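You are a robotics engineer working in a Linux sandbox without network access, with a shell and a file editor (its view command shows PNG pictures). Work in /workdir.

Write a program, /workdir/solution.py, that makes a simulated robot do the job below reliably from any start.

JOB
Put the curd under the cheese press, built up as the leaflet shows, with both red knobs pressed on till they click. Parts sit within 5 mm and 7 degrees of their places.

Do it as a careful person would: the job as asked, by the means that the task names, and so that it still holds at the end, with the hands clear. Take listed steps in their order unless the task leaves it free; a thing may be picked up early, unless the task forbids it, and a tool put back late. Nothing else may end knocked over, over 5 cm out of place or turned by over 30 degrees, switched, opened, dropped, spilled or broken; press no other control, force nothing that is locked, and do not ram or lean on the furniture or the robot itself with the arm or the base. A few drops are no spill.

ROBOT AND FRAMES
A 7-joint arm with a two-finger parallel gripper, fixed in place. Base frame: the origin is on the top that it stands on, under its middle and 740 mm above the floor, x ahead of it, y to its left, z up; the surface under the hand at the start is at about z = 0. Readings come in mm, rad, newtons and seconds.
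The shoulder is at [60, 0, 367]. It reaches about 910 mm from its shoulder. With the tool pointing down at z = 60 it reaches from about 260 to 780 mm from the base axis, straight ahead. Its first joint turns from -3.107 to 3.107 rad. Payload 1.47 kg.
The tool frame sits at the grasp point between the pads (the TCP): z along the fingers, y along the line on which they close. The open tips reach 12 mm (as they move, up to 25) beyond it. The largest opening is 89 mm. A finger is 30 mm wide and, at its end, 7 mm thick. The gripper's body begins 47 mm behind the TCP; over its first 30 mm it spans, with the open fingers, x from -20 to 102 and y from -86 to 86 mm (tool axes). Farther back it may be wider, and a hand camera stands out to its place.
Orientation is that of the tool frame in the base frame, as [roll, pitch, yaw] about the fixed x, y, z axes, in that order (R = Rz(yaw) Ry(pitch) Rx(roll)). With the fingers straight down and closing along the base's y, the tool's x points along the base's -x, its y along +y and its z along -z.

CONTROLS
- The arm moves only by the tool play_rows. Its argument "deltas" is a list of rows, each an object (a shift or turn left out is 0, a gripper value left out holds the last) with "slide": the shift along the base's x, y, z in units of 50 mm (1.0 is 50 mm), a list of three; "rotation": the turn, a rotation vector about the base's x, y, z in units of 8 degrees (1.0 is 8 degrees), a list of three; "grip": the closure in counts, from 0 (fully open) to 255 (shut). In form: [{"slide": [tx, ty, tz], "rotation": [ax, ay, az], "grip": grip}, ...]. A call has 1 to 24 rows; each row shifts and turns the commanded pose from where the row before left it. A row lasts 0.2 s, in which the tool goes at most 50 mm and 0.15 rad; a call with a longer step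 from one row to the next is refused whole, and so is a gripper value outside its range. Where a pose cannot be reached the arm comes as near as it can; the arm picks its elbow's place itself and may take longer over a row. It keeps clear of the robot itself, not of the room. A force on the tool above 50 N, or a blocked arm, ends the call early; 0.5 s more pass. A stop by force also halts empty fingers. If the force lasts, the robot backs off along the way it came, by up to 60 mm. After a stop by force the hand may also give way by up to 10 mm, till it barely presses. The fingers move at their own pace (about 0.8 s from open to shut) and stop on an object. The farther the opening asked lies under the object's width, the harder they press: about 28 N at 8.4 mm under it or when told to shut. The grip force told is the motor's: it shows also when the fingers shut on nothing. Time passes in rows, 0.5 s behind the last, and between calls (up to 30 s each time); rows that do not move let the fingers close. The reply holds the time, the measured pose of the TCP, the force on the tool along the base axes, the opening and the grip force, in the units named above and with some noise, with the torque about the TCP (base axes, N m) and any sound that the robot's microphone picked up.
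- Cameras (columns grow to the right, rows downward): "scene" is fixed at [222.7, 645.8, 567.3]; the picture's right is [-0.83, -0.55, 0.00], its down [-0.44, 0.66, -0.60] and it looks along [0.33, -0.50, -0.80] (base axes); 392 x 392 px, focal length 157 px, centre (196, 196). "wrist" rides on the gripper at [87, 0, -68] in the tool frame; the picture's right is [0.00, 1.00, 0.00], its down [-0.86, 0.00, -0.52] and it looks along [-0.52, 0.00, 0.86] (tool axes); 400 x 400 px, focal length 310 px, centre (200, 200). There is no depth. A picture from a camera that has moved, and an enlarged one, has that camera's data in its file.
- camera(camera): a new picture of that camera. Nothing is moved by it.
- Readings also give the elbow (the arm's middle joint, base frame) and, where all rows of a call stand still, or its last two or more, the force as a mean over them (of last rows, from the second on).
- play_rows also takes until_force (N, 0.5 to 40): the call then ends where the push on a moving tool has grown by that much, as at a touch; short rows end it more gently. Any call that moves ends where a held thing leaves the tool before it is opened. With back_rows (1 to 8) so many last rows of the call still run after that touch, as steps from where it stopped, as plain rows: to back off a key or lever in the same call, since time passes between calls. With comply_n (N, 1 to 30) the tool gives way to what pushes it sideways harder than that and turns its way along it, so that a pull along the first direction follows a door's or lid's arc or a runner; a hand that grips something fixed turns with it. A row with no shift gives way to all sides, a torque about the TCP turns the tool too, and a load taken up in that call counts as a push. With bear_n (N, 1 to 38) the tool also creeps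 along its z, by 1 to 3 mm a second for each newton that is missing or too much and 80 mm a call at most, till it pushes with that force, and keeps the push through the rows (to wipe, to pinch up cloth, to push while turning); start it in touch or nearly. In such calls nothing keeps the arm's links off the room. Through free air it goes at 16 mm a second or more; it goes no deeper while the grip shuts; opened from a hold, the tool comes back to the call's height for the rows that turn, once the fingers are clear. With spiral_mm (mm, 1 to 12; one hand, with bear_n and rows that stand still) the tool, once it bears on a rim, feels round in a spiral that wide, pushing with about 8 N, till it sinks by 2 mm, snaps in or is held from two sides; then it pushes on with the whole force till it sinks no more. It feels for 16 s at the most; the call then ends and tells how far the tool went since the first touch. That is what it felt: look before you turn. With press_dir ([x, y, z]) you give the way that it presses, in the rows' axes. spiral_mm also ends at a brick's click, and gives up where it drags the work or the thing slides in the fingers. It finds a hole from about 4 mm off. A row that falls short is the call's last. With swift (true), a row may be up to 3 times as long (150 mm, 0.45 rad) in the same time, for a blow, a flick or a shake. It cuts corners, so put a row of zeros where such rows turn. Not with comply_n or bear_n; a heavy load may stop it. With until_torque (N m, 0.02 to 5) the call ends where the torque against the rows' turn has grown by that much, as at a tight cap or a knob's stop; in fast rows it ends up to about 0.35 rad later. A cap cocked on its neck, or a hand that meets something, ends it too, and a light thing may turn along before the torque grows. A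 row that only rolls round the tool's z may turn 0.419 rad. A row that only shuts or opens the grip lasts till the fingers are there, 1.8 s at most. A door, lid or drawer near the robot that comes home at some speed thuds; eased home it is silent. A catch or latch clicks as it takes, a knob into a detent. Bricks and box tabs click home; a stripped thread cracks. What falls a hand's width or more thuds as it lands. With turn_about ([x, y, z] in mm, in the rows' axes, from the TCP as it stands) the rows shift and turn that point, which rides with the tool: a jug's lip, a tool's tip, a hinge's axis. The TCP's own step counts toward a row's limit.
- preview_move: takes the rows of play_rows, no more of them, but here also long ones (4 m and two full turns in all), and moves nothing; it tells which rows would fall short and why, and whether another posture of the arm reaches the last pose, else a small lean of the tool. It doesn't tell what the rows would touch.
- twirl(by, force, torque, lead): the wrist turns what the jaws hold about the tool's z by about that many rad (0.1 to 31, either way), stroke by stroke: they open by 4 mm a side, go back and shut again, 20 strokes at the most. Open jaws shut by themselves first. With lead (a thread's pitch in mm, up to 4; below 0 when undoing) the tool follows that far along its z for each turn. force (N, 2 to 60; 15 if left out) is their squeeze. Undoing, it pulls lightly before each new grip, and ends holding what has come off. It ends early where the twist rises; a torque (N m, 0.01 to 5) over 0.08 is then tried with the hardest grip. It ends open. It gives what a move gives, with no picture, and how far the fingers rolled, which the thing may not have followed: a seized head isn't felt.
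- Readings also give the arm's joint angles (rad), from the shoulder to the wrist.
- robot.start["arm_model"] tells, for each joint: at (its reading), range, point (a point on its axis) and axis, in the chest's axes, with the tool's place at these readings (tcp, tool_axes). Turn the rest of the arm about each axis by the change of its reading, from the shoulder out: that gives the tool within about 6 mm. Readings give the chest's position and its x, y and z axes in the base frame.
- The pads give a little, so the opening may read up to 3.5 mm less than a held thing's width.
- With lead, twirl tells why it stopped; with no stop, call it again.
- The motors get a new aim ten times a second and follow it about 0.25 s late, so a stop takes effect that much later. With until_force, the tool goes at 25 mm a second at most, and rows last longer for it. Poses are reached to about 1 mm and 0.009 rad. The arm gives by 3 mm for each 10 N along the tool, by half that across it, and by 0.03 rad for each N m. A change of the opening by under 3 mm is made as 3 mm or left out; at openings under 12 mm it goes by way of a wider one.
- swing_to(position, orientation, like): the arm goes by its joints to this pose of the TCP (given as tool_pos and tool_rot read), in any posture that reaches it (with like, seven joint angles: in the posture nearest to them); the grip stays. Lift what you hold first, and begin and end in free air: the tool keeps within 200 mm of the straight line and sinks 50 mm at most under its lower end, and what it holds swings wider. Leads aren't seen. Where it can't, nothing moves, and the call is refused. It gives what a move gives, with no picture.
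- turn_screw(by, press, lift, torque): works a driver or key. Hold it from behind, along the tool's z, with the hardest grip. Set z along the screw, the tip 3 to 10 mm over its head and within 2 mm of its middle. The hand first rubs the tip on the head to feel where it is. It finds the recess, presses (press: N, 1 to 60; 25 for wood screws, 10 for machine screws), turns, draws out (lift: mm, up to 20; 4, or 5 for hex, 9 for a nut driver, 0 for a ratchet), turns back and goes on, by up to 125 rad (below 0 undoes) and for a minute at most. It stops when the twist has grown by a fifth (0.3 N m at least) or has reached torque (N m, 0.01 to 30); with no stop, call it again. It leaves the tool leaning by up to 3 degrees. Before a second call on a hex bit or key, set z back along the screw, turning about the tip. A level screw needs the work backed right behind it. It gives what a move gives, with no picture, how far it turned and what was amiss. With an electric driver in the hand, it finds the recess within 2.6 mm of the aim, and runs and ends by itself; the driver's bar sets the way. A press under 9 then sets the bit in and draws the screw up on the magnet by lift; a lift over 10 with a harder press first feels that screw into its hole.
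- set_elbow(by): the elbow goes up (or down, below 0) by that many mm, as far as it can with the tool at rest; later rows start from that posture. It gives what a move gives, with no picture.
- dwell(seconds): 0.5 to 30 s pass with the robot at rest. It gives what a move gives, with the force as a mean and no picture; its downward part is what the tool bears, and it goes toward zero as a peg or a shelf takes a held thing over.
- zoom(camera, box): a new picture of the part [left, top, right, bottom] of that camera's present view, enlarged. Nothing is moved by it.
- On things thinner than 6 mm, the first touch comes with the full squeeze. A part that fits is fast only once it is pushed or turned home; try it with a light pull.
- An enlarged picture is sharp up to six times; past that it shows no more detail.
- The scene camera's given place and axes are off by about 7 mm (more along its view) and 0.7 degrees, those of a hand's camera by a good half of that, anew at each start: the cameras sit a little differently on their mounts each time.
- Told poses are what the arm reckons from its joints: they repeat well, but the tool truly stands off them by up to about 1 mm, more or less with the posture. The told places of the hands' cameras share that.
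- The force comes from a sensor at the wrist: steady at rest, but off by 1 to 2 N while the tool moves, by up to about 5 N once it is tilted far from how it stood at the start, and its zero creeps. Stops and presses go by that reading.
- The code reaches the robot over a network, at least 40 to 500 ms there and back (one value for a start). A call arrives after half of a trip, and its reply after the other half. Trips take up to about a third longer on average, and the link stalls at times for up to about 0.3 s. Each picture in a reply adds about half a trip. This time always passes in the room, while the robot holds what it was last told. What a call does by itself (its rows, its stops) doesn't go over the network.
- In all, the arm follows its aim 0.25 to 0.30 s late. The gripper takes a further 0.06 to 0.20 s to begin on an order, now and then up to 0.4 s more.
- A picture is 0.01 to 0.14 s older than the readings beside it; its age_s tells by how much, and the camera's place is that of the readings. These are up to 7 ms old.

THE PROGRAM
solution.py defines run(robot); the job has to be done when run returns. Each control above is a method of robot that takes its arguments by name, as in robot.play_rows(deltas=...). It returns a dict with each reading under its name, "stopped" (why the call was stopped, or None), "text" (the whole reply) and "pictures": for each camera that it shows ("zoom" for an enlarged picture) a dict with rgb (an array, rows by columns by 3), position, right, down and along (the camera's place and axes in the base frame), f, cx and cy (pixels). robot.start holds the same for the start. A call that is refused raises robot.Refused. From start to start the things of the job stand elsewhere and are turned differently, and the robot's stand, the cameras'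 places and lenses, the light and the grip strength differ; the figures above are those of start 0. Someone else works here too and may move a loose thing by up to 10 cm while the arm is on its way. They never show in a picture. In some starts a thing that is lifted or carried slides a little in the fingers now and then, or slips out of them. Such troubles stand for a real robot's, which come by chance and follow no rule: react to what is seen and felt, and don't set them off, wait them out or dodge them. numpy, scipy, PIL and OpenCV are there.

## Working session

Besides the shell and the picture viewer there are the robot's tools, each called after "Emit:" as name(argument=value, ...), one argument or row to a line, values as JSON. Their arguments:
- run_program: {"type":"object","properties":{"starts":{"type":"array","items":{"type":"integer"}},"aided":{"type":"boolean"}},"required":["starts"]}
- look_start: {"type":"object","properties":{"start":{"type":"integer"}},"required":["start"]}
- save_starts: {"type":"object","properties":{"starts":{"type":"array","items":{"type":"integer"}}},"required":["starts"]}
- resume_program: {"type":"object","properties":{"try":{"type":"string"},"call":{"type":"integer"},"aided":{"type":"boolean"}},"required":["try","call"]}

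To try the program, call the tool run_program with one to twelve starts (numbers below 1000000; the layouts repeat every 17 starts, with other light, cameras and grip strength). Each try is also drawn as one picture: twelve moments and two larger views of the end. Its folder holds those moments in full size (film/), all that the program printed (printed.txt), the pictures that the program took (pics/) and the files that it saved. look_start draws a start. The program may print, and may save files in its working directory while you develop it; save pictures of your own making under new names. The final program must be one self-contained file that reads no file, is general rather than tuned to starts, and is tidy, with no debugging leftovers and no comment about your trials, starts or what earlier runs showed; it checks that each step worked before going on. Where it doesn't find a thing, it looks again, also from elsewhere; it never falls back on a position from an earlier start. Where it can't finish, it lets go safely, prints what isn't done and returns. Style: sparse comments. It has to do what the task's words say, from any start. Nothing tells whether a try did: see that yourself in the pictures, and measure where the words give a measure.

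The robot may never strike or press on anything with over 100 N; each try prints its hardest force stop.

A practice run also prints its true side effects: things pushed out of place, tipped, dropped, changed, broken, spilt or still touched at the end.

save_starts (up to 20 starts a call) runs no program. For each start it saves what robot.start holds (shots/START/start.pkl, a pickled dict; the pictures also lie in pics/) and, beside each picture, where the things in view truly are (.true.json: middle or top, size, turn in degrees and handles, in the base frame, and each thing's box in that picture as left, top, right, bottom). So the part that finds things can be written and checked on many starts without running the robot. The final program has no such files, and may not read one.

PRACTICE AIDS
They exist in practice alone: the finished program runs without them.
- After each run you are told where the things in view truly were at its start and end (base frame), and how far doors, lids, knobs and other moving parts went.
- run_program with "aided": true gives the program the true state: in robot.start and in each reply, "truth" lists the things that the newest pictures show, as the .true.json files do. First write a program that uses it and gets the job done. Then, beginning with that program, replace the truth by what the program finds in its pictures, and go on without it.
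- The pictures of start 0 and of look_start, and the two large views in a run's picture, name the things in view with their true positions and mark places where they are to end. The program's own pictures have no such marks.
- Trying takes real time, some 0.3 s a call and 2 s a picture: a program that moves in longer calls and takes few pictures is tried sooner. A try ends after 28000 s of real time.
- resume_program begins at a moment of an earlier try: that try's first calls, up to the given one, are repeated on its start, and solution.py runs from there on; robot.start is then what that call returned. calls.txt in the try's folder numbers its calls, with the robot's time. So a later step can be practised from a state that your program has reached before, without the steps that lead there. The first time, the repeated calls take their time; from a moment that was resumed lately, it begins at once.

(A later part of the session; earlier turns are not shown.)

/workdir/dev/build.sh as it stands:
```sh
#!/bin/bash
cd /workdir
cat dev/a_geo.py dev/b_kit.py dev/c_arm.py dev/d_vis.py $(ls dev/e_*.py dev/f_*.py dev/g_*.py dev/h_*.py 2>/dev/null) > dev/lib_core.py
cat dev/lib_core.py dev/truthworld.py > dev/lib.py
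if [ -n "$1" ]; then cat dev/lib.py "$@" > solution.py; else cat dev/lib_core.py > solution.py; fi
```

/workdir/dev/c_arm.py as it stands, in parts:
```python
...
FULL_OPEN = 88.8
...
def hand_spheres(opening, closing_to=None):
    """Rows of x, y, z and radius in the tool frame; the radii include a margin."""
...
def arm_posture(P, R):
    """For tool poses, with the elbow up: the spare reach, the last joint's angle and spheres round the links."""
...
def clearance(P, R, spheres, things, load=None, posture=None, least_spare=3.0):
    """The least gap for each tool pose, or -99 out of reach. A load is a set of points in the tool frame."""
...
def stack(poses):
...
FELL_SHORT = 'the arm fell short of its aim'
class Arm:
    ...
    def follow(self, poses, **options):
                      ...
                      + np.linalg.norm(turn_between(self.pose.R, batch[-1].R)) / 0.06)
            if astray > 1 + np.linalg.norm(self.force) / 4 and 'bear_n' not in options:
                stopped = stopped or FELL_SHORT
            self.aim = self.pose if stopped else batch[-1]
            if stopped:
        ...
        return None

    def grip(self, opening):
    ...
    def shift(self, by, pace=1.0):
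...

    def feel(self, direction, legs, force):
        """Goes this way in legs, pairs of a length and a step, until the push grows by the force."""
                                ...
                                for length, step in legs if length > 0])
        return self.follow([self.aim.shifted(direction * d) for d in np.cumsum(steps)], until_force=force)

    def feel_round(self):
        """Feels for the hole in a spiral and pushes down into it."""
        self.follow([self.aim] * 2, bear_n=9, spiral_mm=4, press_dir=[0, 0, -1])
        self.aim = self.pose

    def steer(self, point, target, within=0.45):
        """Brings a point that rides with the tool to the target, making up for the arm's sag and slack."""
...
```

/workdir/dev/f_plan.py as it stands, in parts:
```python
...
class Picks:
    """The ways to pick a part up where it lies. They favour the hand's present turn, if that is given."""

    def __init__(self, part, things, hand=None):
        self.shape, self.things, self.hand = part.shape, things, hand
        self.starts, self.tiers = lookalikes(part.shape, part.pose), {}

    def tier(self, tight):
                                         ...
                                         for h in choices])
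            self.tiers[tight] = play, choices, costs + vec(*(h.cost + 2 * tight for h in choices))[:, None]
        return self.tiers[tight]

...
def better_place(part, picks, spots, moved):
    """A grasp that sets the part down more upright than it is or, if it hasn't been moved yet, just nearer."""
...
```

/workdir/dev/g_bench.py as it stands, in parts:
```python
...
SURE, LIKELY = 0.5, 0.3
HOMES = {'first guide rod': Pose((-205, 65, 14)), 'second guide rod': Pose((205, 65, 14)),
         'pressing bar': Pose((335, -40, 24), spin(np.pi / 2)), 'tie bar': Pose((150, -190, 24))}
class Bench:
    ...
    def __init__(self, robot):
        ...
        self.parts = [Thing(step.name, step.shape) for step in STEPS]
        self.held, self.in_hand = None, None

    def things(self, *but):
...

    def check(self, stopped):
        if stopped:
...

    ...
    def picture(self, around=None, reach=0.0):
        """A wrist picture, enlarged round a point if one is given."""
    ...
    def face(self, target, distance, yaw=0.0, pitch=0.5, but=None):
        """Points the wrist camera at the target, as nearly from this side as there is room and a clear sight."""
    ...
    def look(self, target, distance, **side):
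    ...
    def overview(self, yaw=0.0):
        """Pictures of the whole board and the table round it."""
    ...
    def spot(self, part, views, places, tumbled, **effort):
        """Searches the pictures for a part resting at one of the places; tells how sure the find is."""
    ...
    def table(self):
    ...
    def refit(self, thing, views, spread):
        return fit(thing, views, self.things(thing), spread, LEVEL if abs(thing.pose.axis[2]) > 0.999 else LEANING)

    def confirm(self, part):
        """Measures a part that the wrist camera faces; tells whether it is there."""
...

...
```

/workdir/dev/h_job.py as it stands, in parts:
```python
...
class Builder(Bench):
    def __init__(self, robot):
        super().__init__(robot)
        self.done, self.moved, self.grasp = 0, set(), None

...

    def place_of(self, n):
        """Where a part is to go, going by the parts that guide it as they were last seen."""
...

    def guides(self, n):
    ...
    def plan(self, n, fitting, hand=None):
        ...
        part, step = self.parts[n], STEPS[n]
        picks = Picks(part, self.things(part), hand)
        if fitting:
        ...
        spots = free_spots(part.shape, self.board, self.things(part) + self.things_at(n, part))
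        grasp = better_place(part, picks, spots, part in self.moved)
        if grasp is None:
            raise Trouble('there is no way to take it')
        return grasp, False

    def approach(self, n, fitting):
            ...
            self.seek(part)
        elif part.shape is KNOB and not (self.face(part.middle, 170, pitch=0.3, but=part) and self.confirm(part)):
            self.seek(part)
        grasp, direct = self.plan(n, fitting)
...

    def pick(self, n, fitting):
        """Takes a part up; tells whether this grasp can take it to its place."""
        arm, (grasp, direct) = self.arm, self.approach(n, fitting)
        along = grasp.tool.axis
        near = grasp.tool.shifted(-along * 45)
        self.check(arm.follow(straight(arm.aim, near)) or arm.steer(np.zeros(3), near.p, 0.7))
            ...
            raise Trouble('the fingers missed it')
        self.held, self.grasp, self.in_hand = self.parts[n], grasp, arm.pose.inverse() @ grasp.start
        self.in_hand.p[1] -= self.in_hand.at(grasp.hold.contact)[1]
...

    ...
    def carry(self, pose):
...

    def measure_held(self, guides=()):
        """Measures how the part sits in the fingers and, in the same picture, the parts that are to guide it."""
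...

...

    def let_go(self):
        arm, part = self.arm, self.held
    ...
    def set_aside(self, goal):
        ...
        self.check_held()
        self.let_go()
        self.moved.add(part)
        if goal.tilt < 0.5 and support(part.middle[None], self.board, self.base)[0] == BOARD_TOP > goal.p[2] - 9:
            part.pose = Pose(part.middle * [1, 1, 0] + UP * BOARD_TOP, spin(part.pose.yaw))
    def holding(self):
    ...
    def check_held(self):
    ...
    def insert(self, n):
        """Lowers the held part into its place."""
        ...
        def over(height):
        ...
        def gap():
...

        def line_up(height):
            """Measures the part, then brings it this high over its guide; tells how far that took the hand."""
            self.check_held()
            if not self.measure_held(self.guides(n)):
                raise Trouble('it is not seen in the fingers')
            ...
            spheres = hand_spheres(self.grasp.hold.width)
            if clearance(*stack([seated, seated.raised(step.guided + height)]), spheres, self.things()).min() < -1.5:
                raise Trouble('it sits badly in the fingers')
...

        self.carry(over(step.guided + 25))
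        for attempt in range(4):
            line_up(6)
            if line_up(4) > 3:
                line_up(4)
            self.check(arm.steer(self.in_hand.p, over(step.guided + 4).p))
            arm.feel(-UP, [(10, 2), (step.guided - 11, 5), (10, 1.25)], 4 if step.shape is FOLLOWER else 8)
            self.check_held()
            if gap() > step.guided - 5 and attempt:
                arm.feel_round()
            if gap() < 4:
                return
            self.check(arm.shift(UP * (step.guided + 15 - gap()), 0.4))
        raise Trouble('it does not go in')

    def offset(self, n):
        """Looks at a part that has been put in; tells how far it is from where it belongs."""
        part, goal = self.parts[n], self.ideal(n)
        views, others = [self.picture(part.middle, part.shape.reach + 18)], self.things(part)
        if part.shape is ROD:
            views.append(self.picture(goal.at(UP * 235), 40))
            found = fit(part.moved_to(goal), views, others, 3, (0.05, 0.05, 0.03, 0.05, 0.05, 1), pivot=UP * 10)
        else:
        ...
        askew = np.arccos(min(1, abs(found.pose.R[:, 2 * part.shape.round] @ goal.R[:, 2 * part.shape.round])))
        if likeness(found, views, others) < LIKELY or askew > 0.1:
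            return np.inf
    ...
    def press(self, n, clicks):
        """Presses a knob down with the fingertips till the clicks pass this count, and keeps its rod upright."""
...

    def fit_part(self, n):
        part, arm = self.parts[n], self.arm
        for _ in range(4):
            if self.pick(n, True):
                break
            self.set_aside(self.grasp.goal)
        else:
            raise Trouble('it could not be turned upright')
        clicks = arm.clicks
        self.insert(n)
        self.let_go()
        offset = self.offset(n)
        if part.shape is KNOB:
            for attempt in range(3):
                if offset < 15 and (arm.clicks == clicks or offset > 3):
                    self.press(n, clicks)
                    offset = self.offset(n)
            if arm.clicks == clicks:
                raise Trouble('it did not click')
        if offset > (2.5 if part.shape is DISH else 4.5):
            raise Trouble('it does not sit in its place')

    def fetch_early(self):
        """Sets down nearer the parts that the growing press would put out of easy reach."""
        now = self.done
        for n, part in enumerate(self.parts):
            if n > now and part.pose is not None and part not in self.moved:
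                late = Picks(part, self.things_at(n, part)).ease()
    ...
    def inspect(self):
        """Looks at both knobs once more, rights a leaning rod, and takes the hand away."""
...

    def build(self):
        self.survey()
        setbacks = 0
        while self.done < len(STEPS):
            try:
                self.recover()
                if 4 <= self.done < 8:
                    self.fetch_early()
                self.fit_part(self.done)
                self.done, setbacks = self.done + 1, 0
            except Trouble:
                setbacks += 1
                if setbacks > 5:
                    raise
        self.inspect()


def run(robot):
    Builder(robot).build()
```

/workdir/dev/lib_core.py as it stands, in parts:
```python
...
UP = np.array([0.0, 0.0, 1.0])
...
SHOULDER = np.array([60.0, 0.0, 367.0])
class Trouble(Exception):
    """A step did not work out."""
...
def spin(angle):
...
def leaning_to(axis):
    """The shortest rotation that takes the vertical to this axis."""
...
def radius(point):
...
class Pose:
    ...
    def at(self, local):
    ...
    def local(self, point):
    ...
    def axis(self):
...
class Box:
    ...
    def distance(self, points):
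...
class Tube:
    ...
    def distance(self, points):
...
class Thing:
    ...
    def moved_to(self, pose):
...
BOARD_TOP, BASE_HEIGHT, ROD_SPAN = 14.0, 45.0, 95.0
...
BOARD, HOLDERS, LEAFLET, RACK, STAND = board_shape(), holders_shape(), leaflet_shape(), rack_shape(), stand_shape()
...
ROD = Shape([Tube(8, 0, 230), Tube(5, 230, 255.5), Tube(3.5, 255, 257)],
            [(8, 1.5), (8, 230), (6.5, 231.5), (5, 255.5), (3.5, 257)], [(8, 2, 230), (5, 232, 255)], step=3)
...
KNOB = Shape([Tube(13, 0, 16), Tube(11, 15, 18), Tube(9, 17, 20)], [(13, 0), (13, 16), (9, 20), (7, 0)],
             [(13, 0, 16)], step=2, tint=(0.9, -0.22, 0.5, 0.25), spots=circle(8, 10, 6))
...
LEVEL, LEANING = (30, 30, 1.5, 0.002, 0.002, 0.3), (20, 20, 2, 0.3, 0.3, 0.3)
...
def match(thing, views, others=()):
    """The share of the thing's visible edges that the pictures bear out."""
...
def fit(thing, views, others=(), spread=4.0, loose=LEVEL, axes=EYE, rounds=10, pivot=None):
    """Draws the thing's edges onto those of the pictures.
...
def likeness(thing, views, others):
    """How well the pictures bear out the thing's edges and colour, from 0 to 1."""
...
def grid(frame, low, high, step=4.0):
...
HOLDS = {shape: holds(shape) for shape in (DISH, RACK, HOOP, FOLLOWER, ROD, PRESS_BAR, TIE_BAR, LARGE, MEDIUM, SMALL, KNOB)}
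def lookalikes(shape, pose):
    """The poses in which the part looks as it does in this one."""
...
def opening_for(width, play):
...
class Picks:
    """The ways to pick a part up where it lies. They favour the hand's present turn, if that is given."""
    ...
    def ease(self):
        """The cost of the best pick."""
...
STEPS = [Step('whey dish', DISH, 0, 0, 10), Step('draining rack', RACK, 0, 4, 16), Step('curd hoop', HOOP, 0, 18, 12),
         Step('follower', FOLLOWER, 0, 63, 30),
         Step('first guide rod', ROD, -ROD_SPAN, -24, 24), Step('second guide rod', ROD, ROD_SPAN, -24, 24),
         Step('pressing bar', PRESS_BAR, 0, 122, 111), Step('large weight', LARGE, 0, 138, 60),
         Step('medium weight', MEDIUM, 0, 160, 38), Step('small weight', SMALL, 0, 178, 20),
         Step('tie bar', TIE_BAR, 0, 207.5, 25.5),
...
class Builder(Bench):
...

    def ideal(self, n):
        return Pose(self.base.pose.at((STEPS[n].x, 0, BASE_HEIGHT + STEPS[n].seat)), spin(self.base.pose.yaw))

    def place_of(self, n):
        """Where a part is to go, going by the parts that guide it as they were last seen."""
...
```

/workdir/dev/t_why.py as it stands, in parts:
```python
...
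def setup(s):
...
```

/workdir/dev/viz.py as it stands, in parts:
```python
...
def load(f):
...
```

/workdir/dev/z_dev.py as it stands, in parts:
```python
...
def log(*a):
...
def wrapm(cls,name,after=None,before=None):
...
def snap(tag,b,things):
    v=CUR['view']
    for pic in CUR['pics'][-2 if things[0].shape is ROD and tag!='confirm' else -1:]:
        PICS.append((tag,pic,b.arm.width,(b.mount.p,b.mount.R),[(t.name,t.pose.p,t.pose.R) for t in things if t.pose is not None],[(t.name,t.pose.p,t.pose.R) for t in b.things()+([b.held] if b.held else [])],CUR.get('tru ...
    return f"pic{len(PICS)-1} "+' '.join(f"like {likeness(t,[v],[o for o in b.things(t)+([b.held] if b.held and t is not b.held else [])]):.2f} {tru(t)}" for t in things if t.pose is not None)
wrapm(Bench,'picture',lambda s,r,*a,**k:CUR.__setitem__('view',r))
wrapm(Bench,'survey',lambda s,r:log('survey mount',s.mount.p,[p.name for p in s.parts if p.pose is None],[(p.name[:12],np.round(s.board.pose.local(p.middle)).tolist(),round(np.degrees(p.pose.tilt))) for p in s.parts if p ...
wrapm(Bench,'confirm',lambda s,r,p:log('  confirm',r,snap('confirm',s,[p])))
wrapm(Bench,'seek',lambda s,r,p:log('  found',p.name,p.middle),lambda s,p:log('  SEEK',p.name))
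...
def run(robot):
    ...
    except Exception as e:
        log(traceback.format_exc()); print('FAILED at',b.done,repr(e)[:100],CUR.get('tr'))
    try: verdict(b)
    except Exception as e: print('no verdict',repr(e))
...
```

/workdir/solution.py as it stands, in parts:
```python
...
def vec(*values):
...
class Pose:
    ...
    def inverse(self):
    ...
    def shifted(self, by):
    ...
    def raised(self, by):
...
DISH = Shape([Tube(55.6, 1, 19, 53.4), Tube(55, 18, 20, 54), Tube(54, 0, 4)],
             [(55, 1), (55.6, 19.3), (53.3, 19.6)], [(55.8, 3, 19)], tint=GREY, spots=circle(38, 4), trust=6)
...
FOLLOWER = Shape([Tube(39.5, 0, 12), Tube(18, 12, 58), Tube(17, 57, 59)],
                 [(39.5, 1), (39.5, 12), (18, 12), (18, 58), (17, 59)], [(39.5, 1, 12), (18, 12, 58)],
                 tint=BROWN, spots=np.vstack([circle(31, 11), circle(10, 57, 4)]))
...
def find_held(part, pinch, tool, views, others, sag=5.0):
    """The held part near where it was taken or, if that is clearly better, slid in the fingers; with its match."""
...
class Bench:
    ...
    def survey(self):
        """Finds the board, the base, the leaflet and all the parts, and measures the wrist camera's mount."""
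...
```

View /workdir/m.png

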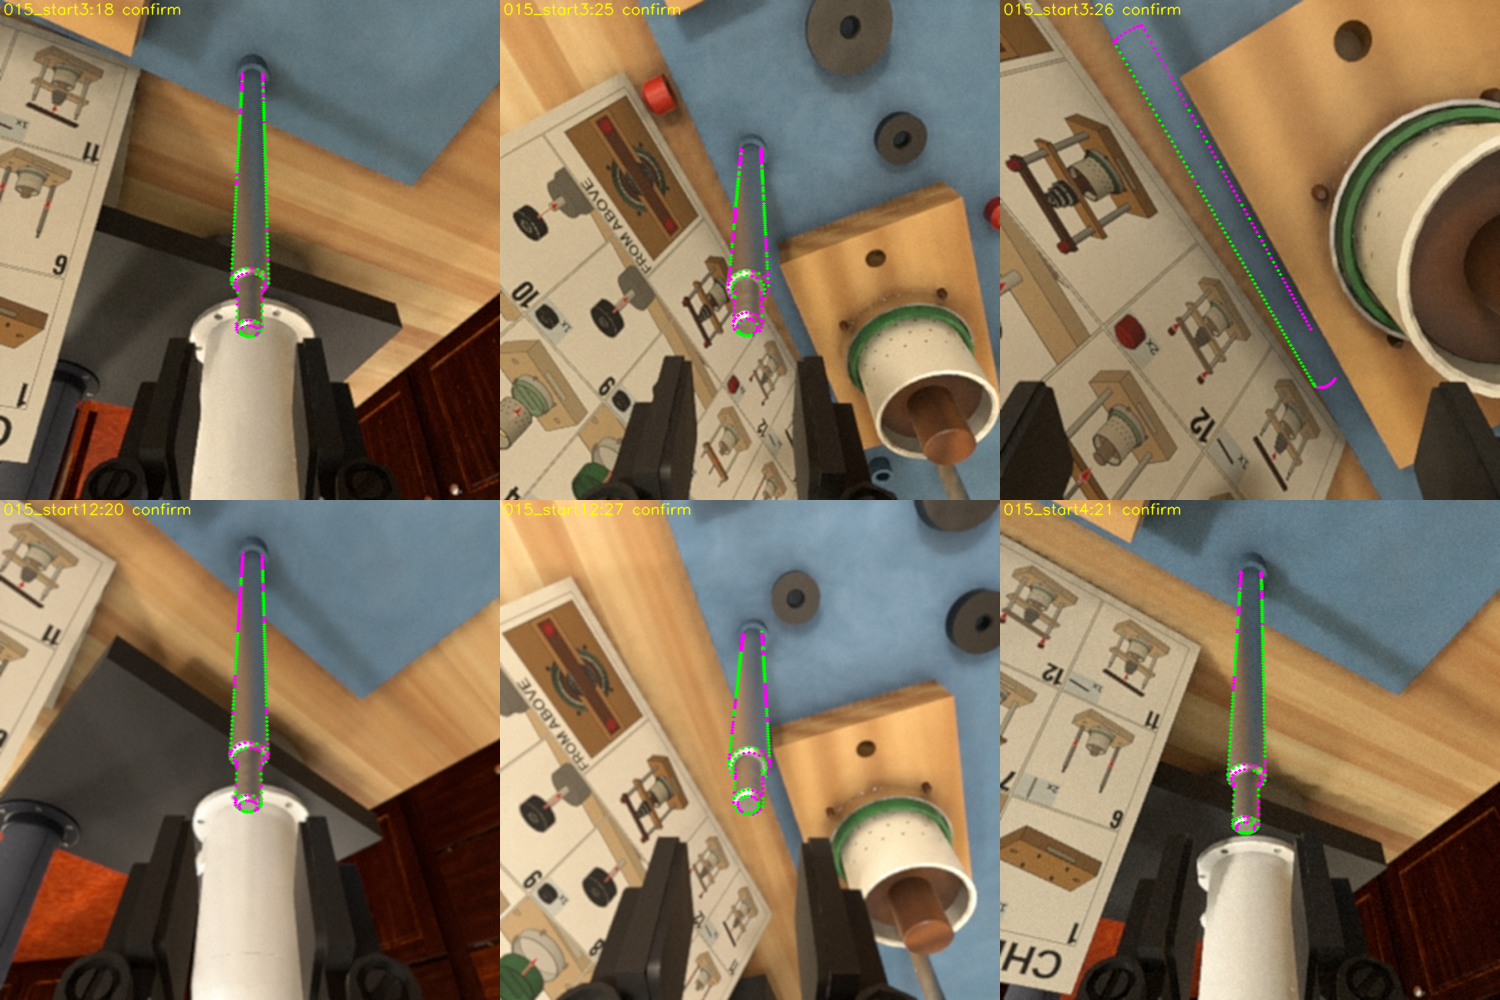

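```bash
cd /workdir/dev; python - <<'E'
s=open('g_bench.py').read()
a=s.index("    def confirm(self, part):")
s=s[:a]+'''    def close_ups(self, part, end=235):
        """Enlarged pictures of a part that the wrist camera faces; for a rod also of one end."""
        views = [self.picture(part.middle, part.shape.reach + 22)]
        return views + [self.picture(part.pose.at(UP * end), 50)] if part.shape is ROD else views

    def confirm(self, part, expected=True):
        """Measures a part that the wrist camera faces; tells whether it is there."""
        views, others = self.close_ups(part), self.things(part)
        found = self.refit(part, views, 4)
        if part.shape is KNOB or match(found, views, others) < 0.58:
            places = grid(Pose(part.middle), (-14, -14), (15, 15), 2)
            score, rival = self.spot(part, views, places, False, count=24, alike=24)
            if score > likeness(found, views, others) + 0.06 * (part.shape is not KNOB):
                found = rival
        stayed = expected and np.linalg.norm(found.middle - part.middle) < 5
        there = likeness(found, views, others) > SURE or match(found, views, others) > (LIKELY if stayed else 0.65)
        if there:
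            part.pose = found.pose
        return there

    def verify(self, part, pose, expected):
        """Looks closely whether the part is in this pose."""
        part.pose = pose
        if not (self.face(part.middle, 150 + part.shape.reach, but=part) and self.confirm(part, expected)):
            part.pose = None
        return part.pose is not None

    def seek(self, part):
        """Looks for a part round its last known place, then all over the table."""
        n, last, part.pose = self.parts.index(part), part.pose, None
        known = [self.ideal(n)] + [last] * (last is not None)
        known += [self.board.pose @ HOMES[part.name]] if part.name in HOMES else []
        self.moved.discard(part)
        self.arm.grip(FULL_OPEN)
        views, others = [], self.things()
        for attempt in range(0 if last else 2, 5):
            if attempt < 2:
                middle = last.at(part.shape.middle) * [1, 1, 0]
                views += self.look(middle + UP * 60, 320, yaw=1.2 * attempt)
                places = grid(Pose(middle), (-170, -170), (170, 170))
            else:
                views, places = self.overview((0, 0.9, -0.9)[attempt - 2]), self.table()
            for pose in known:
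                found = self.refit(part.moved_to(pose), views, 2)
                if likeness(found, views, others) > LIKELY + 0.1 and self.verify(part, found.pose, True):
                    return
            for tumbled in (False, True):
                score, found = self.spot(part, views, places, tumbled)
                if score > LIKELY and self.verify(part, found.pose, False):
                    return
        raise Trouble('it was not found')

'''
s=s.replace("        self.held, self.in_hand = None, None\n","        self.held, self.in_hand, self.moved = None, None, set()\n")
s=s.replace('''    def check(self, stopped):''','''    def ideal(self, n):
        return Pose(self.base.pose.at((STEPS[n].x, 0, BASE_HEIGHT + STEPS[n].seat)), spin(self.base.pose.yaw))

    def check(self, stopped):''')
s=s.replace("return fit(thing, views, self.things(thing), spread, LEVEL if abs(thing.pose.axis[2]) > 0.999 else LEANING)","others = [other for other in self.things() if other.name != thing.name]\n        return fit(thing, views, others, spread, LEVEL if abs(thing.pose.axis[2]) > 0.999 else LEANING)")
open('g_bench.py','w').write(s)
E
cat > t8.py <<'E'
from t_why import *
W,board,base,parts,goals=setup(8)
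L=[t for t in W if t.shape is LEAFLET][0]
print('robot',board.pose.local(SHOULDER),'leaflet',board.pose.local(L.pose.p),np.degrees(L.pose.yaw-board.pose.yaw))
for p in parts: print(p.name,board.pose.local(p.middle),p.pose.axis@board.pose.R,L.pose.local(p.middle),round(radius(p.middle)))
E
./build.sh; python t8.py; ls ../shots/8 ../shots/8/pics; ls ../runs/010_start25 ../runs/010_start25/pics | head -40
```

```text
robot [-367.83  385.32  367.  ] leaflet [  5.39 170.98   0.  ] -7.580770070617146
whey dish [-352.86  -20.58   24.  ] [0. 0. 1.] [-329.84 -237.15   24.  ] 406
draining rack [-373.67 -183.74   27.  ] [0. 0. 1.] [-328.95 -401.62   27.  ] 569
curd hoop [-195.42  -80.43   52.  ] [0. 0. 1.] [-165.88 -275.7    52.  ] 497
press follower [-241.55 -198.77   44.  ] [0. 0. 1.] [-196.  -399.1   44. ] 598
guide rod [-205.48   64.5   143.  ] [0. 0. 1.] [-194.98 -133.37  143.  ] 360
guide rod [204.53  64.5  143.  ] [0. 0. 1.] [211.45 -79.28 143.  ] 656
pressing bar [334.31 -40.56  62.  ] [0. 0. 1.] [ 353.95 -166.29   62.  ] 821
large iron weight [168.73 -99.77  25.  ] [0. 0. 1.] [ 197.64 -246.83   25.  ] 723
medium iron weight [211.1  -13.46  23.  ] [0. 0. 1.] [ 228.25 -155.68   23.  ] 703
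small iron weight [ -71.17 -113.52   22.  ] [0. 0. 1.] [ -38.36 -292.12   22.  ] 580
top tie bar [ 149.39 -189.91   31.  ] [0. 0. 1.] [ 190.36 -338.74   31.  ] 774
rod end knob [241.79 166.77  13.  ] [-0.  1.  0.] [234.89  27.02  13.  ] 648
rod end knob [276.6   56.03  24.  ] [0. 0. 1.] [284.   -78.17  24.  ] 724
../shots/8:
pics
start.pkl

../shots/8/pics:
000_scene.json
000_scene.png
000_scene.true.json
000_wrist.json
000_wrist.png
000_wrist.true.json
../runs/010_start25:
calls.txt
film
film.png
mount.pkl
out.pkl
pics
printed.txt
solution.py

../runs/010_start25/pics:
000_scene.json
000_scene.png
000_wrist.json
000_wrist.png
005_wrist.json
005_wrist.png
007_wrist.json
007_wrist.png
010_wrist.json
010_wrist.png
012_wrist.json
012_wrist.png
015_wrist.json
015_wrist.png
017_wrist.json
017_wrist.png
020_wrist.json
020_wrist.png
022_wrist.json
022_wrist.png
025_wrist.json
025_wrist.png
029_wrist.json
029_wrist.png
033_zoom.json
033_zoom.png
036_zoom.json
036_zoom.png
041_zoom.json
```

Emit:
look_start(
  start=8,
)

```text
clock: 0.0
tool_pos: [418.0, 180.5, 368.5]
tool_rot: [-3.142, 0.0, -3.142]
contact_force: [0.0, 0.0, 0.0]
moment: [0.0, 0.0, 0.0]
width: 88.8
grasp_force: 0.0
joint angles: [1.265, -0.344, -0.703, 2.18, -0.234, 1.237, -2.473]
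elbow: [74.1, -67.9, 655.9]
chest position: [-0.1, 0.0, 366.9]
chest axes: [[1.0, 0.0004, 0.0], [-0.0004, 1.0, 0.0], [0.0, 0.0, 1.0]]
pictures: runs/016_start8/pics/000_scene.png, runs/016_start8/pics/000_wrist.png
```

```bash
cd /workdir; python - <<'E'
from PIL import Image
import glob
fs=[f'runs/010_start25/pics/{n}_wrist.png' for n in ('012','015')]+['shots/8/pics/000_scene.png']
im=Image.new('RGB',(1500,500))
for i,f in enumerate(fs): im.paste(Image.open(f).resize((500,500)),(500*i,0))
im.save('m.png')
E
grep -o '"name": "[^"]*leaflet[^}]*' shots/8/pics/000_scene.true.json | head; python -c "
import json
for t in json.load(open('/workdir/shots/8/pics/000_scene.true.json')) if 1 else []:
    if 'leaf' in str(t) or 'knob' in str(t): print(t)
"
```

```text
"name": "cheese press leaflet", "centre": [182.0, 385.0, 133.0], "size": [420.0, 193.0, 265.0], "yaw": 82.0, "tilt": 0, "foot_top_z": [0.0, 265.0], "box": [224, 153, 304, 293]
```

View /workdir/m.png

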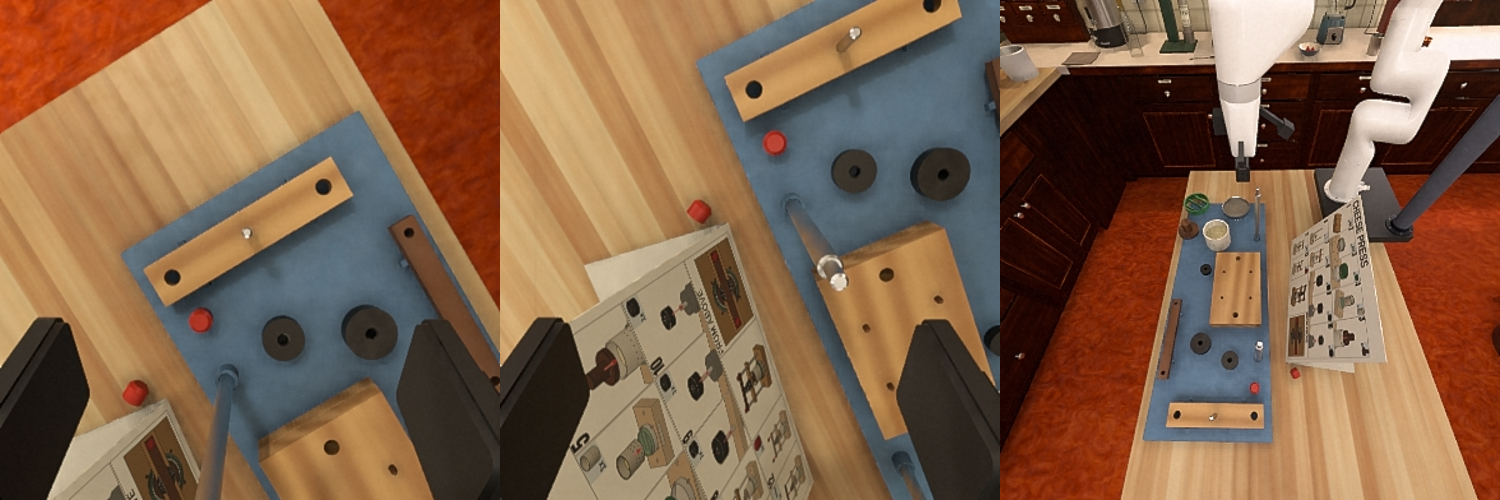

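```bash
cd /workdir/dev; cat > t8.py <<'E'
from t_why import *
W,board,base,parts,goals=setup(8)
L=[t for t in W if t.shape is LEAFLET][0]; p=parts[11]; m=p.middle
for q,g in zip(parts[:6],goals): q.pose=g
O=[t for t in W if t is not p]
for a in range(0,180,20):
    R=leaning_to(L.pose.R@spin(np.radians(a))[:,0]); p.pose=Pose(m-R@KNOB.middle,R)
    C=[(h,x@h.tool) for h in HOLDS[p.shape] for x in lookalikes(p.shape,p.pose)]; C=[c for c in C if c[1].R[2,2]<-0.2]
    o=''
    for w in (26,20):
        D=[c for c in C if abs(c[0].width-w)<1]
        sp=hand_spheres(opening_for(w,3),w); P,R=stack([c[1] for c in D])
        g=clearance(P,R,sp,O); g2=clearance(P-85*R[:,:,2],R,sp,O); g3=clearance(P+30*UP,R,sp,O); n=np.minimum(np.minimum(g,g2),g3).argmax(); T=D[n][1]
        pts=np.vstack([T.at(sp[:,:3]),arm_posture(P[n:n+1],R[n:n+1])[2][0]]); rad=np.r_[sp[:,3],arm_posture(P[n:n+1],R[n:n+1])[3]]
        d=sorted([((t.distance(pts)-rad).min().round(1),t.name[:7],int((t.distance(pts)-rad).argmin())) for t in O])[:2]
        o+=f' w{w} {g[n]:.0f} {g2[n]:.0f} {g3[n]:.0f} z{(T.axis@L.pose.R).round(1)} {[(float(a),b,c) for a,b,c in d]}'
    print(a,round(Picks(p,O).ease()),o)
E
python t8.py; cat t_knob.py
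```

```text
0 6  w26 7 19 9 z[-0.1  0.  -1. ] [(7.6, 'leaflet', 33), (16.5, 'stand', 60)] w20 -1 5 -3 z[-0.  -0.9 -0.5] [(1.3, 'leaflet', 0), (13.4, 'stand', 60)]
20 14  w26 6 19 6 z[-0.1 -0.  -1. ] [(6.8, 'leaflet', 54), (15.7, 'stand', 60)] w20 -2 17 2 z[-0.1  0.2 -1. ] [(-1.9, 'leaflet', 44), (14.9, 'stand', 60)]
from t_dims import *
import time
ims=[]
for f in sorted(glob.glob('/workdir/runs/0*/mount.pkl')):
    st,W,V=loadcal(f.replace('mount','out')); board=W[0]; base=[t for t in W if t.shape is BASE][0]
    for t in W:
        if t.shape is KNOB and t.pose.tilt>0.1:
            K=[k for k in W if k is not t]
            Z=[v for v in V if v.tag==t.name and np.linalg.norm(v.project(t.middle)[0]-200)<60]
            if not Z: continue
            t0=time.time()
            sc,g=search(t,Z,K,resting(KNOB,grid(Pose(t.middle+[1,2,0]),(-12,-12),(13,13),2),Z,board,base,True),24,24)
            txt=f'{f[-14:-10]} {sc:.2f} e{np.linalg.norm(t.middle-g.middle):.1f} {np.degrees(g.pose.tilt):.0f}/{np.degrees(t.pose.tilt):.0f}'
            print(txt,board.pose.local(t.middle),g.middle-t.middle,round(time.time()-t0,1)); ims.append(draw(Z[0],[g],S=1,text=txt))
mont(ims,4)Traceback (most recent call last):
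  File "/workdir/dev/t8.py", line 17, in <module>
    print(a,round(Picks(p,O).ease()),o)
            ~~~~~^^^^^^^^^^^^^^^^^^^
OverflowError: cannot convert float infinity to integer
```

```bash
cd /workdir/dev; sed -i 's/round(Picks(p,O).ease())/np.round(Picks(p,O).ease())/' t8.py; python t8.py; sed -i 's|^for f in sorted(glob.glob(.*|for f in sorted(glob.glob("/workdir/runs/0*/mount.pkl")):|; s|print(txt,board|print(txt,g.pose.axis@[x for x in W if x.shape is LEAFLET][0].pose.R,board|' t_knob.py; python t_knob.py
```

```text
0 6.0  w26 7 19 9 z[-0.1  0.  -1. ] [(7.6, 'leaflet', 33), (16.5, 'stand', 60)] w20 -1 5 -3 z[-0.  -0.9 -0.5] [(1.3, 'leaflet', 0), (13.4, 'stand', 60)]
20 14.0  w26 6 19 6 z[-0.1 -0.  -1. ] [(6.8, 'leaflet', 54), (15.7, 'stand', 60)] w20 -2 17 2 z[-0.1  0.2 -1. ] [(-1.9, 'leaflet', 44), (14.9, 'stand', 60)]
40 inf  w26 3 15 -1 z[-0.2 -0.2 -1. ] [(5.0, 'leaflet', 54), (13.9, 'stand', 60)] w20 -4 14 -2 z[-0.2  0.2 -1. ] [(-3.7, 'leaflet', 44), (14.0, 'stand', 60)]
60 inf  w26 -4 14 0 z[-0.1  0.3 -0.9] [(-4.1, 'leaflet', 48), (13.8, 'stand', 60)] w20 -0 24 8 z[ 0. -0. -1.] [(-0.4, 'leaflet', 3), (19.9, 'stand', 60)]
80 12.0  w26 -8 13 -5 z[ 0. -0. -1.] [(-7.6, 'leaflet', 48), (20.4, 'stand', 60)] w20 6 19 13 z[ 0. -0. -1.] [(5.6, 'leaflet', 30), (19.8, 'stand', 60)]
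100 inf  w26 -3 11 -2 z[-0.  -0.9 -0.3] [(3.1, 'leaflet', 3), (12.1, 'stand', 60)] w20 -3 13 -1 z[ 0. -0. -1.] [(-2.8, 'leaflet', 30), (19.9, 'stand', 60)]
120 17.0  w26 3 18 5 z[-0.2 -0.2 -1. ] [(2.8, 'leaflet', 44), (15.2, 'stand', 60)] w20 3 14 -0 z[-0.2 -0.1 -1. ] [(2.6, 'leaflet', 27), (13.8, 'stand', 60)]
140 12.0  w26 6 19 8 z[-0.1  0.1 -1. ] [(6.4, 'leaflet', 33), (15.4, 'stand', 60)] w20 -5 7 -10 z[-0.2 -0.2 -1. ] [(-5.5, 'leaflet', 30), (15.4, 'stand', 60)]
160 9.0  w26 7 18 11 z[-0.1  0.  -1. ] [(8.4, 'leaflet', 33), (15.4, 'stand', 60)] w20 -7 -4 -2 z[ 0.2  0.5 -0.9] [(-7.3, 'leaflet', 48), (-7.1, 'holders', 0)]
rt15 0.77 e0.7 180/180 [-0.  0. -1.] [434. -23.  10.] [-0.04  0.69 -0.18] 0.3
rt15 0.62 e0.9 90/90 [ 0.97  0.23 -0.  ] [412.  31.  13.] [-0.19  0.72 -0.56] 0.3
rt19 0.77 e0.6 38/38 [ 0.12 -0.6   0.79] [ 139.01 -234.28   16.  ] [0.44 0.15 0.29] 0.4
rt19 0.77 e1.1 41/41 [0.61 0.22 0.76] [404.86 -77.16  16.  ] [-0.18 -0.82 -0.66] 0.3
rt20 0.63 e1.0 89/90 [0.07 1.   0.02] [270. 116.  13.] [-0.92 -0.14 -0.29] 0.3
rt25 0.71 e0.5 90/90 [ 0.57 -0.82 -0.  ] [241.79 166.77  13.  ] [-0.22 -0.18 -0.43] 0.3
rt31 0.75 e0.2 38/38 [0.61 0.07 0.79] [404.18 -16.06  16.  ] [-0.13 -0.13  0.07] 0.4
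```

```bash
cd /workdir/dev; python - <<'E'
s=open('h_job.py').read()
def rep(a,b,cnt=1):
    global s
    assert a in s,a
    s=s.replace(a,b)
def between(a,b,new):
    global s
    i=s.index(a); j=s.index(b,i); s=s[:i]+new+s[j:]
rep("self.done, self.moved, self.grasp = 0, set(), None","self.done, self.grasp, self.shunned = 0, None, []")
between("    def ideal(self, n):","    def place_of","")
rep("picks = Picks(part, self.things(part), hand)","picks = Picks(part, self.things(part), hand, self.shunned)")
between("        grasp = better_place(part, picks, spots, part in self.moved)","        return grasp, False",'''        spots = [spot for spot in spots if np.hypot(*(spot - part.middle)[:2]) > 30]
        grasp = part in self.moved and better_place(part, picks, spots, True) or better_place(part, picks, spots, False)
        if grasp is None:
            part.pose = None
            raise Trouble('there is no way to take it')
''')
rep('''        elif part.shape is KNOB and not (self.face(part.middle, 170, pitch=0.3, but=part) and self.confirm(part)):
            self.seek(part)''','''        elif part.shape is KNOB and self.face(part.middle, 170, pitch=0.3, but=part) and not self.confirm(part):
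            self.seek(part)''')
rep("        along = grasp.tool.axis\n","        self.grasp, along = grasp, grasp.tool.axis\n")
rep("self.held, self.grasp, self.in_hand = self.parts[n], grasp, arm.pose.inverse() @ grasp.start","self.held, self.in_hand = self.parts[n], arm.pose.inverse() @ grasp.start")
between("    def measure_held(","    def let_go",'''    def measure_held(self, guides=(), sag=5.0):
        """Measures how the part sits in the fingers and, in the same picture, the parts that are to guide it."""
        part, tool = self.held, self.arm.pose
        part.pose = tool @ self.in_hand
        views = self.close_ups(part, 0)
        score, found = find_held(part, self.grasp.hold.contact, tool, views, self.things(), sag)
        if score < LIKELY - 0.04:
            return False
        part.pose, self.in_hand = found.pose, tool.inverse() @ found.pose
        for guide in guides:
            seen = fit(guide, views, self.things(guide) + [part], 1.2, (0.4, 0.4, 0.2, 0.0005, 0.0005, 0.001))
            if match(seen, views, self.things(guide) + [part]) > LIKELY:
                guide.pose = seen.pose
        return True

''')
rep("        self.let_go()\n        self.moved.add(part)\n","        self.let_go()\n")
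rep("        def line_up(height):","        def line_up(height, sag):")
rep("if not self.measure_held(self.guides(n)):","if not self.measure_held(self.guides(n), sag):")
rep("stack([seated, seated.raised(step.guided + height)])","stack([seated.raised(2), seated.raised(step.guided + height)])")
between("        self.carry(over(step.guided + 25))","    def offset(",'''        self.carry(over(step.guided + 25))
        sag, push = 5.0, 4 if step.shape is FOLLOWER else 8
        for attempt in range(4):
            line_up(6, sag)
            if line_up(4, min(sag, 2)) > 3:
                line_up(4, min(sag, 2))
            self.check(arm.steer(self.in_hand.p, over(step.guided + 4).p))
            arm.feel(-UP, [(10, 2), (step.guided - 11, 5), (10, 1.25)], push)
            self.check_held()
            if gap() > step.guided + 1.5:
                self.in_hand, sag = self.in_hand.shifted((step.guided - gap()) * UP @ arm.pose.R), 1.0
            elif gap() > step.guided - 4 and attempt:
                arm.feel_round()
            if 4 <= gap() <= step.guided - 4:
                arm.feel(-UP, [(gap() + 4, 2)], push + 4, comply_n=1.5)
            if gap() < 4:
                return
            self.check(arm.shift(UP * (step.guided + 15 - gap()), 0.4))
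        raise Trouble('it does not go in')

''')
between("        views, others = [self.picture(part.middle, part.shape.reach + 18)], self.things(part)","            found = fit(part.moved_to(goal)",'''        views, others = self.close_ups(part), self.things(part)
        if part.shape is ROD:
''')
rep("if likeness(found, views, others) < LIKELY or askew > 0.1:","if match(found, views, others) < LIKELY or askew > 0.1:")
between("    def fit_part(","    def fetch_early",'''    def fit_part(self, n):
        part, arm = self.parts[n], self.arm
        offset = np.inf if part.pose is None else np.linalg.norm(part.middle - self.ideal(n).at(part.shape.middle))
        clicks = arm.clicks
        if offset > (15 if part.shape is KNOB else 1.5) or part.pose.tilt > 0.3:
            for _ in range(5):
                if self.pick(n, True):
                    break
                self.set_aside(self.grasp.goal)
                self.moved.add(part)
            else:
                raise Trouble('it could not be turned upright')
            clicks = arm.clicks
            self.insert(n)
            self.let_go()
            offset = self.offset(n)
        if part.shape is KNOB:
            for attempt in range(3):
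                if offset < 15 and (arm.clicks == clicks or offset > 3):
                    self.press(n, clicks)
                    offset = self.offset(n)
            if arm.clicks == clicks and offset > 2:
                raise Trouble('it did not click')
        if offset > (2.5 if part.shape is DISH else 4.5):
            raise Trouble('it does not sit in its place')

''')
rep('''                        self.set_aside(self.grasp.goal)

    def recover''','''                        self.set_aside(self.grasp.goal)
                        self.moved.add(part)

    def recover''')
between("    def build(self):","def run(robot)",'''    def build(self):
        self.survey()
        while self.done < len(STEPS):
            try:
                self.recover()
                if 4 <= self.done < 8 and len(self.shunned) < 3:
                    self.fetch_early()
                self.fit_part(self.done)
                self.done, self.shunned = self.done + 1, []
            except Trouble:
                self.shunned.append(self.grasp and self.grasp.hold)
                if len(self.shunned) > 7:
                    raise
        self.inspect()

    def give_up(self):
        """Sets down whatever is still held, opens the hand and raises it."""
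        arm = self.arm
        try:
            if self.holding():
                self.recover()
        except Trouble:
            arm.feel(-UP, [(max(10.0, arm.aim.p[2]), 5)], 4)
            arm.grip(self.grasp.opening)
        arm.shift(UP * 100, 0.5)


''')
between("def run(robot):","    Builder(robot).build()",'')
rep("    Builder(robot).build()\n",'''def run(robot):
    builder = Builder(robot)
    try:
        builder.build()
    except (Trouble, robot.Refused) as trouble:
        builder.give_up()
        print(f'Stopped: {trouble}. Not done:', ', '.join(step.name for step in STEPS[builder.done:]) or 'the last check')
''')
open('h_job.py','w').write(s)

s=open('f_plan.py').read()
rep('''    """The ways to pick a part up where it lies. They favour the hand's present turn, if that is given."""

    def __init__(self, part, things, hand=None):
        self.shape, self.things, self.hand = part.shape, things, hand''','''    """The ways to pick a part up where it lies. They favour the hand's present turn and shun holds that failed."""

    def __init__(self, part, things, hand=None, shunned=()):
        self.shape, self.things, self.hand = part.shape, things, hand
        self.shunned = [hold for hold in shunned if hold in HOLDS[self.shape]]''')
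rep('''            self.tiers[tight] = play, choices, costs + vec(*(h.cost + 2 * tight for h in choices))[:, None]''','''            extra = [h.cost + 2 * tight + 3 * sum(h.width == s.width and abs(h.pitch - s.pitch) < 0.2 for s in self.shunned)
                     for h in choices]
            self.tiers[tight] = play, choices, costs + vec(*extra)[:, None]''')
open('f_plan.py','w').write(s)

s=open('c_arm.py').read()
rep("def feel(self, direction, legs, force):","def feel(self, direction, legs, force, **options):")
rep("for d in np.cumsum(steps)], until_force=force)","for d in np.cumsum(steps)], until_force=force, **options)")
rep('''            if astray > 1 + np.linalg.norm(self.force) / 4 and 'bear_n' not in options:
                stopped = stopped or FELL_SHORT
            self.aim = self.pose if stopped else batch[-1]''','''            yielding = 'bear_n' in options or 'comply_n' in options
            if astray > 1 + np.linalg.norm(self.force) / 4 and not yielding:
                stopped = stopped or FELL_SHORT
            self.aim = self.pose if stopped or yielding else batch[-1]''')
rep('''press_dir=[0, 0, -1])
        self.aim = self.pose
''','''press_dir=[0, 0, -1])
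''')
open('c_arm.py','w').write(s)

s=open('z_dev.py').read()
rep("wrapm(Bench,'confirm',lambda s,r,p:","wrapm(Bench,'confirm',lambda s,r,p,*a:")
rep("if things[0].shape is ROD and tag!='confirm' else","if things[0].shape is ROD else")
rep('f"like {likeness(t,[v],','f"like {match(t,[v],')
rep("        log(traceback.format_exc()); print('FAILED at',b.done,repr(e)[:100],CUR.get('tr'))","        log(traceback.format_exc()); print('FAILED at',b.done,repr(e)[:100],CUR.get('tr'))\n        if isinstance(e,Trouble): b.give_up()")
open('z_dev.py','w').write(s)
E
./build.sh dev/z_dev.py; python -m pyflakes ../solution.py 2>/dev/null | head; python t_find.py 2>&1 | tail -15; cat t_find.py
```

```text
009_start0 | dish 0.51 e2.2 14/14 2s Z 0.60 e2.5 13 | hoop 0.70 e0.7 0/0 2s Z 0.81 e0.4 0 | rack 0.63 e0.9 0/0 2s Z 0.79 e0.4 0 y0 | foll 0.64 e0.7 0/0 8s Z 0.72 e0.7 0 | larg 0.71 e0.6 0/0 2s Z 0.88 e0.6 0 | medi 0.68 e0.7 0/0 2s Z 0.79 e0.8 0 | smal 0.66 e0.5 0/0 2s Z 0.80 e0.2 0 | knob 0.62 e0.5 0/0 1s Z 0.84 e0.5 0 | knob 0.54 e0.9 0/0 1s Z 0.85 e0.5 0
09_start15 | dish 0.54 e1.5 0/0 2s Z 0.60 e1.2 0 | hoop 0.70 e0.6 0/0 2s Z 0.74 e0.8 0 | rack 0.66 e0.5 0/0 2s Z 0.83 e1.4 0 y0 | foll 0.60 e0.8 0/0 8s Z 0.69 e0.6 0 | larg 0.75 e1.3 0/0 2s Z 0.83 e0.7 0 | medi 0.68 e1.1 0/0 2s Z 0.80 e0.4 0 | smal 0.53 e1.0 43/42 2s Z 0.72 e2.1 42 | knob 0.50 e1.1 180/180 1s Z 0.77 e0.7 180 | knob 0.43 e1.7 89/90 1s Z 0.62 e0.9 90
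009_start6 | dish 0.54 e1.8 14/13 2s Z 0.65 e0.9 14 | hoop 0.67 e0.9 0/0 2s Z 0.80 e0.6 0 | rack 0.67 e0.5 0/0 2s Z 0.83 e0.8 0 y0 | foll 0.67 e0.5 0/0 7s Z 0.65 e0.5 0 | larg 0.74 e0.5 0/0 2s Z 0.79 e0.3 0 | medi 0.72 e0.5 0/0 2s Z 0.80 e0.5 0 | smal 0.74 e0.6 0/0 2s Z 0.76 e0.7 0 | knob 0.79 e0.6 0/0 1s Z 0.79 e0.6 0 | knob 0.31 e3.6 180/134 1s
10_start19 | dish 0.57 e0.3 0/0 2s Z 0.63 e1.0 0 | hoop 0.69 e0.5 0/0 4s | rack 0.70 e0.2 0/0 2s y-0 | foll 0.66 e1.0 0/0 6s | larg 0.76 e0.7 0/0 2s | medi 0.73 e0.9 0/0 2s | smal 0.59 e0.5 0/0 2s Z 0.81 e0.4 0 | knob 0.48 e1.0 44/41 1s Z 0.76 e1.1 41 | knob 0.44 e3.3 144/38 1s Z 0.76 e0.4 38
10_start20 | dish 0.49 e1.8 0/0 3s Z 0.65 e1.1 0 | hoop 0.64 e1.0 0/0 4s | rack 0.59 e0.6 0/0 2s y-1 | foll 0.62 e0.9 0/0 6s | larg 0.70 e1.4 0/0 3s | medi 0.65 e1.1 0/0 3s | smal 0.64 e1.1 0/0 3s Z 0.83 e1.3 0 | knob 0.63 e1.0 0/0 1s Z 0.85 e1.4 0 | knob 0.34 e0.6 91/90 1s Z 0.50 e4.1 87
10_start24 | dish 0.50 e2.0 11/11 2s Z 0.73 e1.9 11 | hoop 0.63 e0.4 0/0 2s | rack 0.65 e0.7 0/0 2s y-0 | foll 0.64 e0.8 0/0 7s | larg 0.63 e1.0 18/19 2s | medi 0.68 e0.8 0/0 2s | smal 0.63 e0.6 0/0 2s Z 0.77 e0.6 0 | knob 0.68 e0.5 0/0 1s Z 0.80 e0.7 0 | knob 0.68 e0.8 0/0 0s Z 0.90 e0.5 0
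10_start25 | dish 0.53 e2.2 0/0 1s Z 0.67 e0.6 0 | hoop 0.69 e0.4 0/0 1s | rack 0.62 e0.4 0/0 1s y0 | foll 0.54 e0.4 0/0 7s | larg 0.72 e0.4 0/0 1s | medi 0.69 e1.0 0/0 1s | smal 0.69 e0.8 0/0 1s Z 0.80 e0.5 0 | knob 0.66 e0.1 0/0 1s | knob 0.36 e4.1 180/90 1s Z 0.71 e0.5 90
10_start27 | dish 0.53 e0.4 0/0 2s | hoop 0.68 e0.9 0/0 3s | rack 0.66 e0.7 0/0 2s y0 | foll 0.65 e0.8 0/0 8s | larg 0.75 e0.5 0/0 2s | medi 0.68 e1.1 0/0 2s | smal 0.62 e1.1 0/0 2s | knob 0.70 e0.4 0/0 1s | knob 0.53 e1.1 88/90 1s
10_start29 | dish 0.50 e1.5 0/0 2s Z 0.70 e0.3 0 | hoop 0.65 e0.8 0/0 2s | rack 0.67 e1.1 0/0 1s y-0 | foll 0.61 e1.2 0/0 7s | larg 0.75 e2.0 0/0 2s | medi 0.75 e1.6 0/0 2s | smal 0.73 e1.4 0/0 2s Z 0.88 e1.4 0 | knob 0.68 e1.6 0/0 1s Z 0.83 e1.1 0 | knob 0.64 e1.9 180/0 1s Z 0.88 e0.8 0
10_start30 | dish 0.51 e2.6 0/0 2s Z 0.70 e1.1 0 | hoop 0.68 e0.9 0/0 2s | rack 0.54 e0.8 15/15 2s Z 0.76 e0.8 15 y-1 | foll 0.64 e0.9 0/0 8s | larg 0.75 e1.0 0/0 2s | medi 0.71 e1.0 0/0 2s | smal 0.57 e1.0 0/0 2s Z 0.77 e0.6 0 | knob 0.63 e1.1 0/0 1s Z 0.84 e0.7 0 | knob 0.57 e0.5 180/180 1s
10_start31 | dish 0.54 e2.4 14/14 2s Z 0.58 e1.8 11 | hoop 0.68 e0.6 0/0 3s | rack 0.61 e0.4 0/0 2s y-0 | foll 0.48 e0.4 20/20 8s Z 0.62 e0.7 20 | larg 0.70 e0.8 0/0 2s | medi 0.72 e1.0 0/0 2s | smal 0.67 e0.6 0/0 2s Z 0.79 e0.5 0 | knob 0.58 e0.8 0/0 1s Z 0.86 e0.4 0 | knob 0.44 e3.1 145/38 1s Z 0.75 e0.6 38
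10_start33 | dish 0.48 e0.6 0/0 2s Z 0.50 e1.1 0 | hoop 0.60 e1.2 0/0 3s | rack 0.65 e1.7 0/0 3s y-0 | foll 0.62 e1.4 0/0 8s | larg 0.66 e1.8 0/0 2s | medi 0.60 e1.1 0/0 2s | smal 0.63 e1.2 0/0 2s Z 0.72 e1.2 0 | knob 0.58 e0.7 0/0 1s Z 0.87 e1.0 0 | knob 0.57 e1.2 0/0 1s
from t_dims import *
import time
for f in sorted(glob.glob('/workdir/runs/0*/mount.pkl')):
    if len(sys.argv)>1 and not any(f'start{a}/' in f for a in sys.argv[1:]): continue
    st,W,V=loadcal(f.replace('mount','out')); board=W[0]; base=[t for t in W if t.shape is BASE][0]
    F=[v for v in V if v.tag=='far']
    known=[board,Thing('stand',STAND,Pose())]+[t for t in W if t.shape in(BASE,ROD,PRESS_BAR,TIE_BAR,LEAFLET)]
    places=grid(board.pose,(-520,-255),(560,260)); o=f[-20:-10]
    for sh in (DISH,HOOP,RACK,FOLLOWER,LARGE,MEDIUM,SMALL,KNOB,KNOB):
        t0=time.time()
        sc,g=search(Thing('x',sh),F,known,resting(sh,places,F,board,base,sh is KNOB))
        if g is None: o+=' | none'; continue
        t=min([t for t in W if t.shape is sh],key=lambda t:np.linalg.norm(t.middle-g.middle)); known.append(g)
        o+=f" | {t.name.split()[-1 if 'iron' not in t.name else 0][:4]} {sc:.2f} e{np.linalg.norm(t.middle-g.middle):.1f} {np.degrees(g.pose.tilt):.0f}/{np.degrees(t.pose.tilt):.0f} {time.time()-t0:.0f}s"
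        Z=[v for v in V if v.tag==t.name and np.linalg.norm(v.project(t.middle)[0]-200)<60]
        if Z:
            K=[k for k in known if k is not g]
            sc,g=search(g,Z,K,resting(sh,grid(Pose(g.middle),(-12,-12),(13,13),2),Z,board,base,sh is KNOB))
            o+=f" Z {sc:.2f} e{np.linalg.norm(t.middle-g.middle):.1f} {np.degrees(g.pose.tilt):.0f}" if g else ' Z none'
        if sh is RACK: o+=f' y{np.degrees(wrap(2*(g.pose.yaw-t.pose.yaw))/2):.0f}'
    print(o,flush=True)
```

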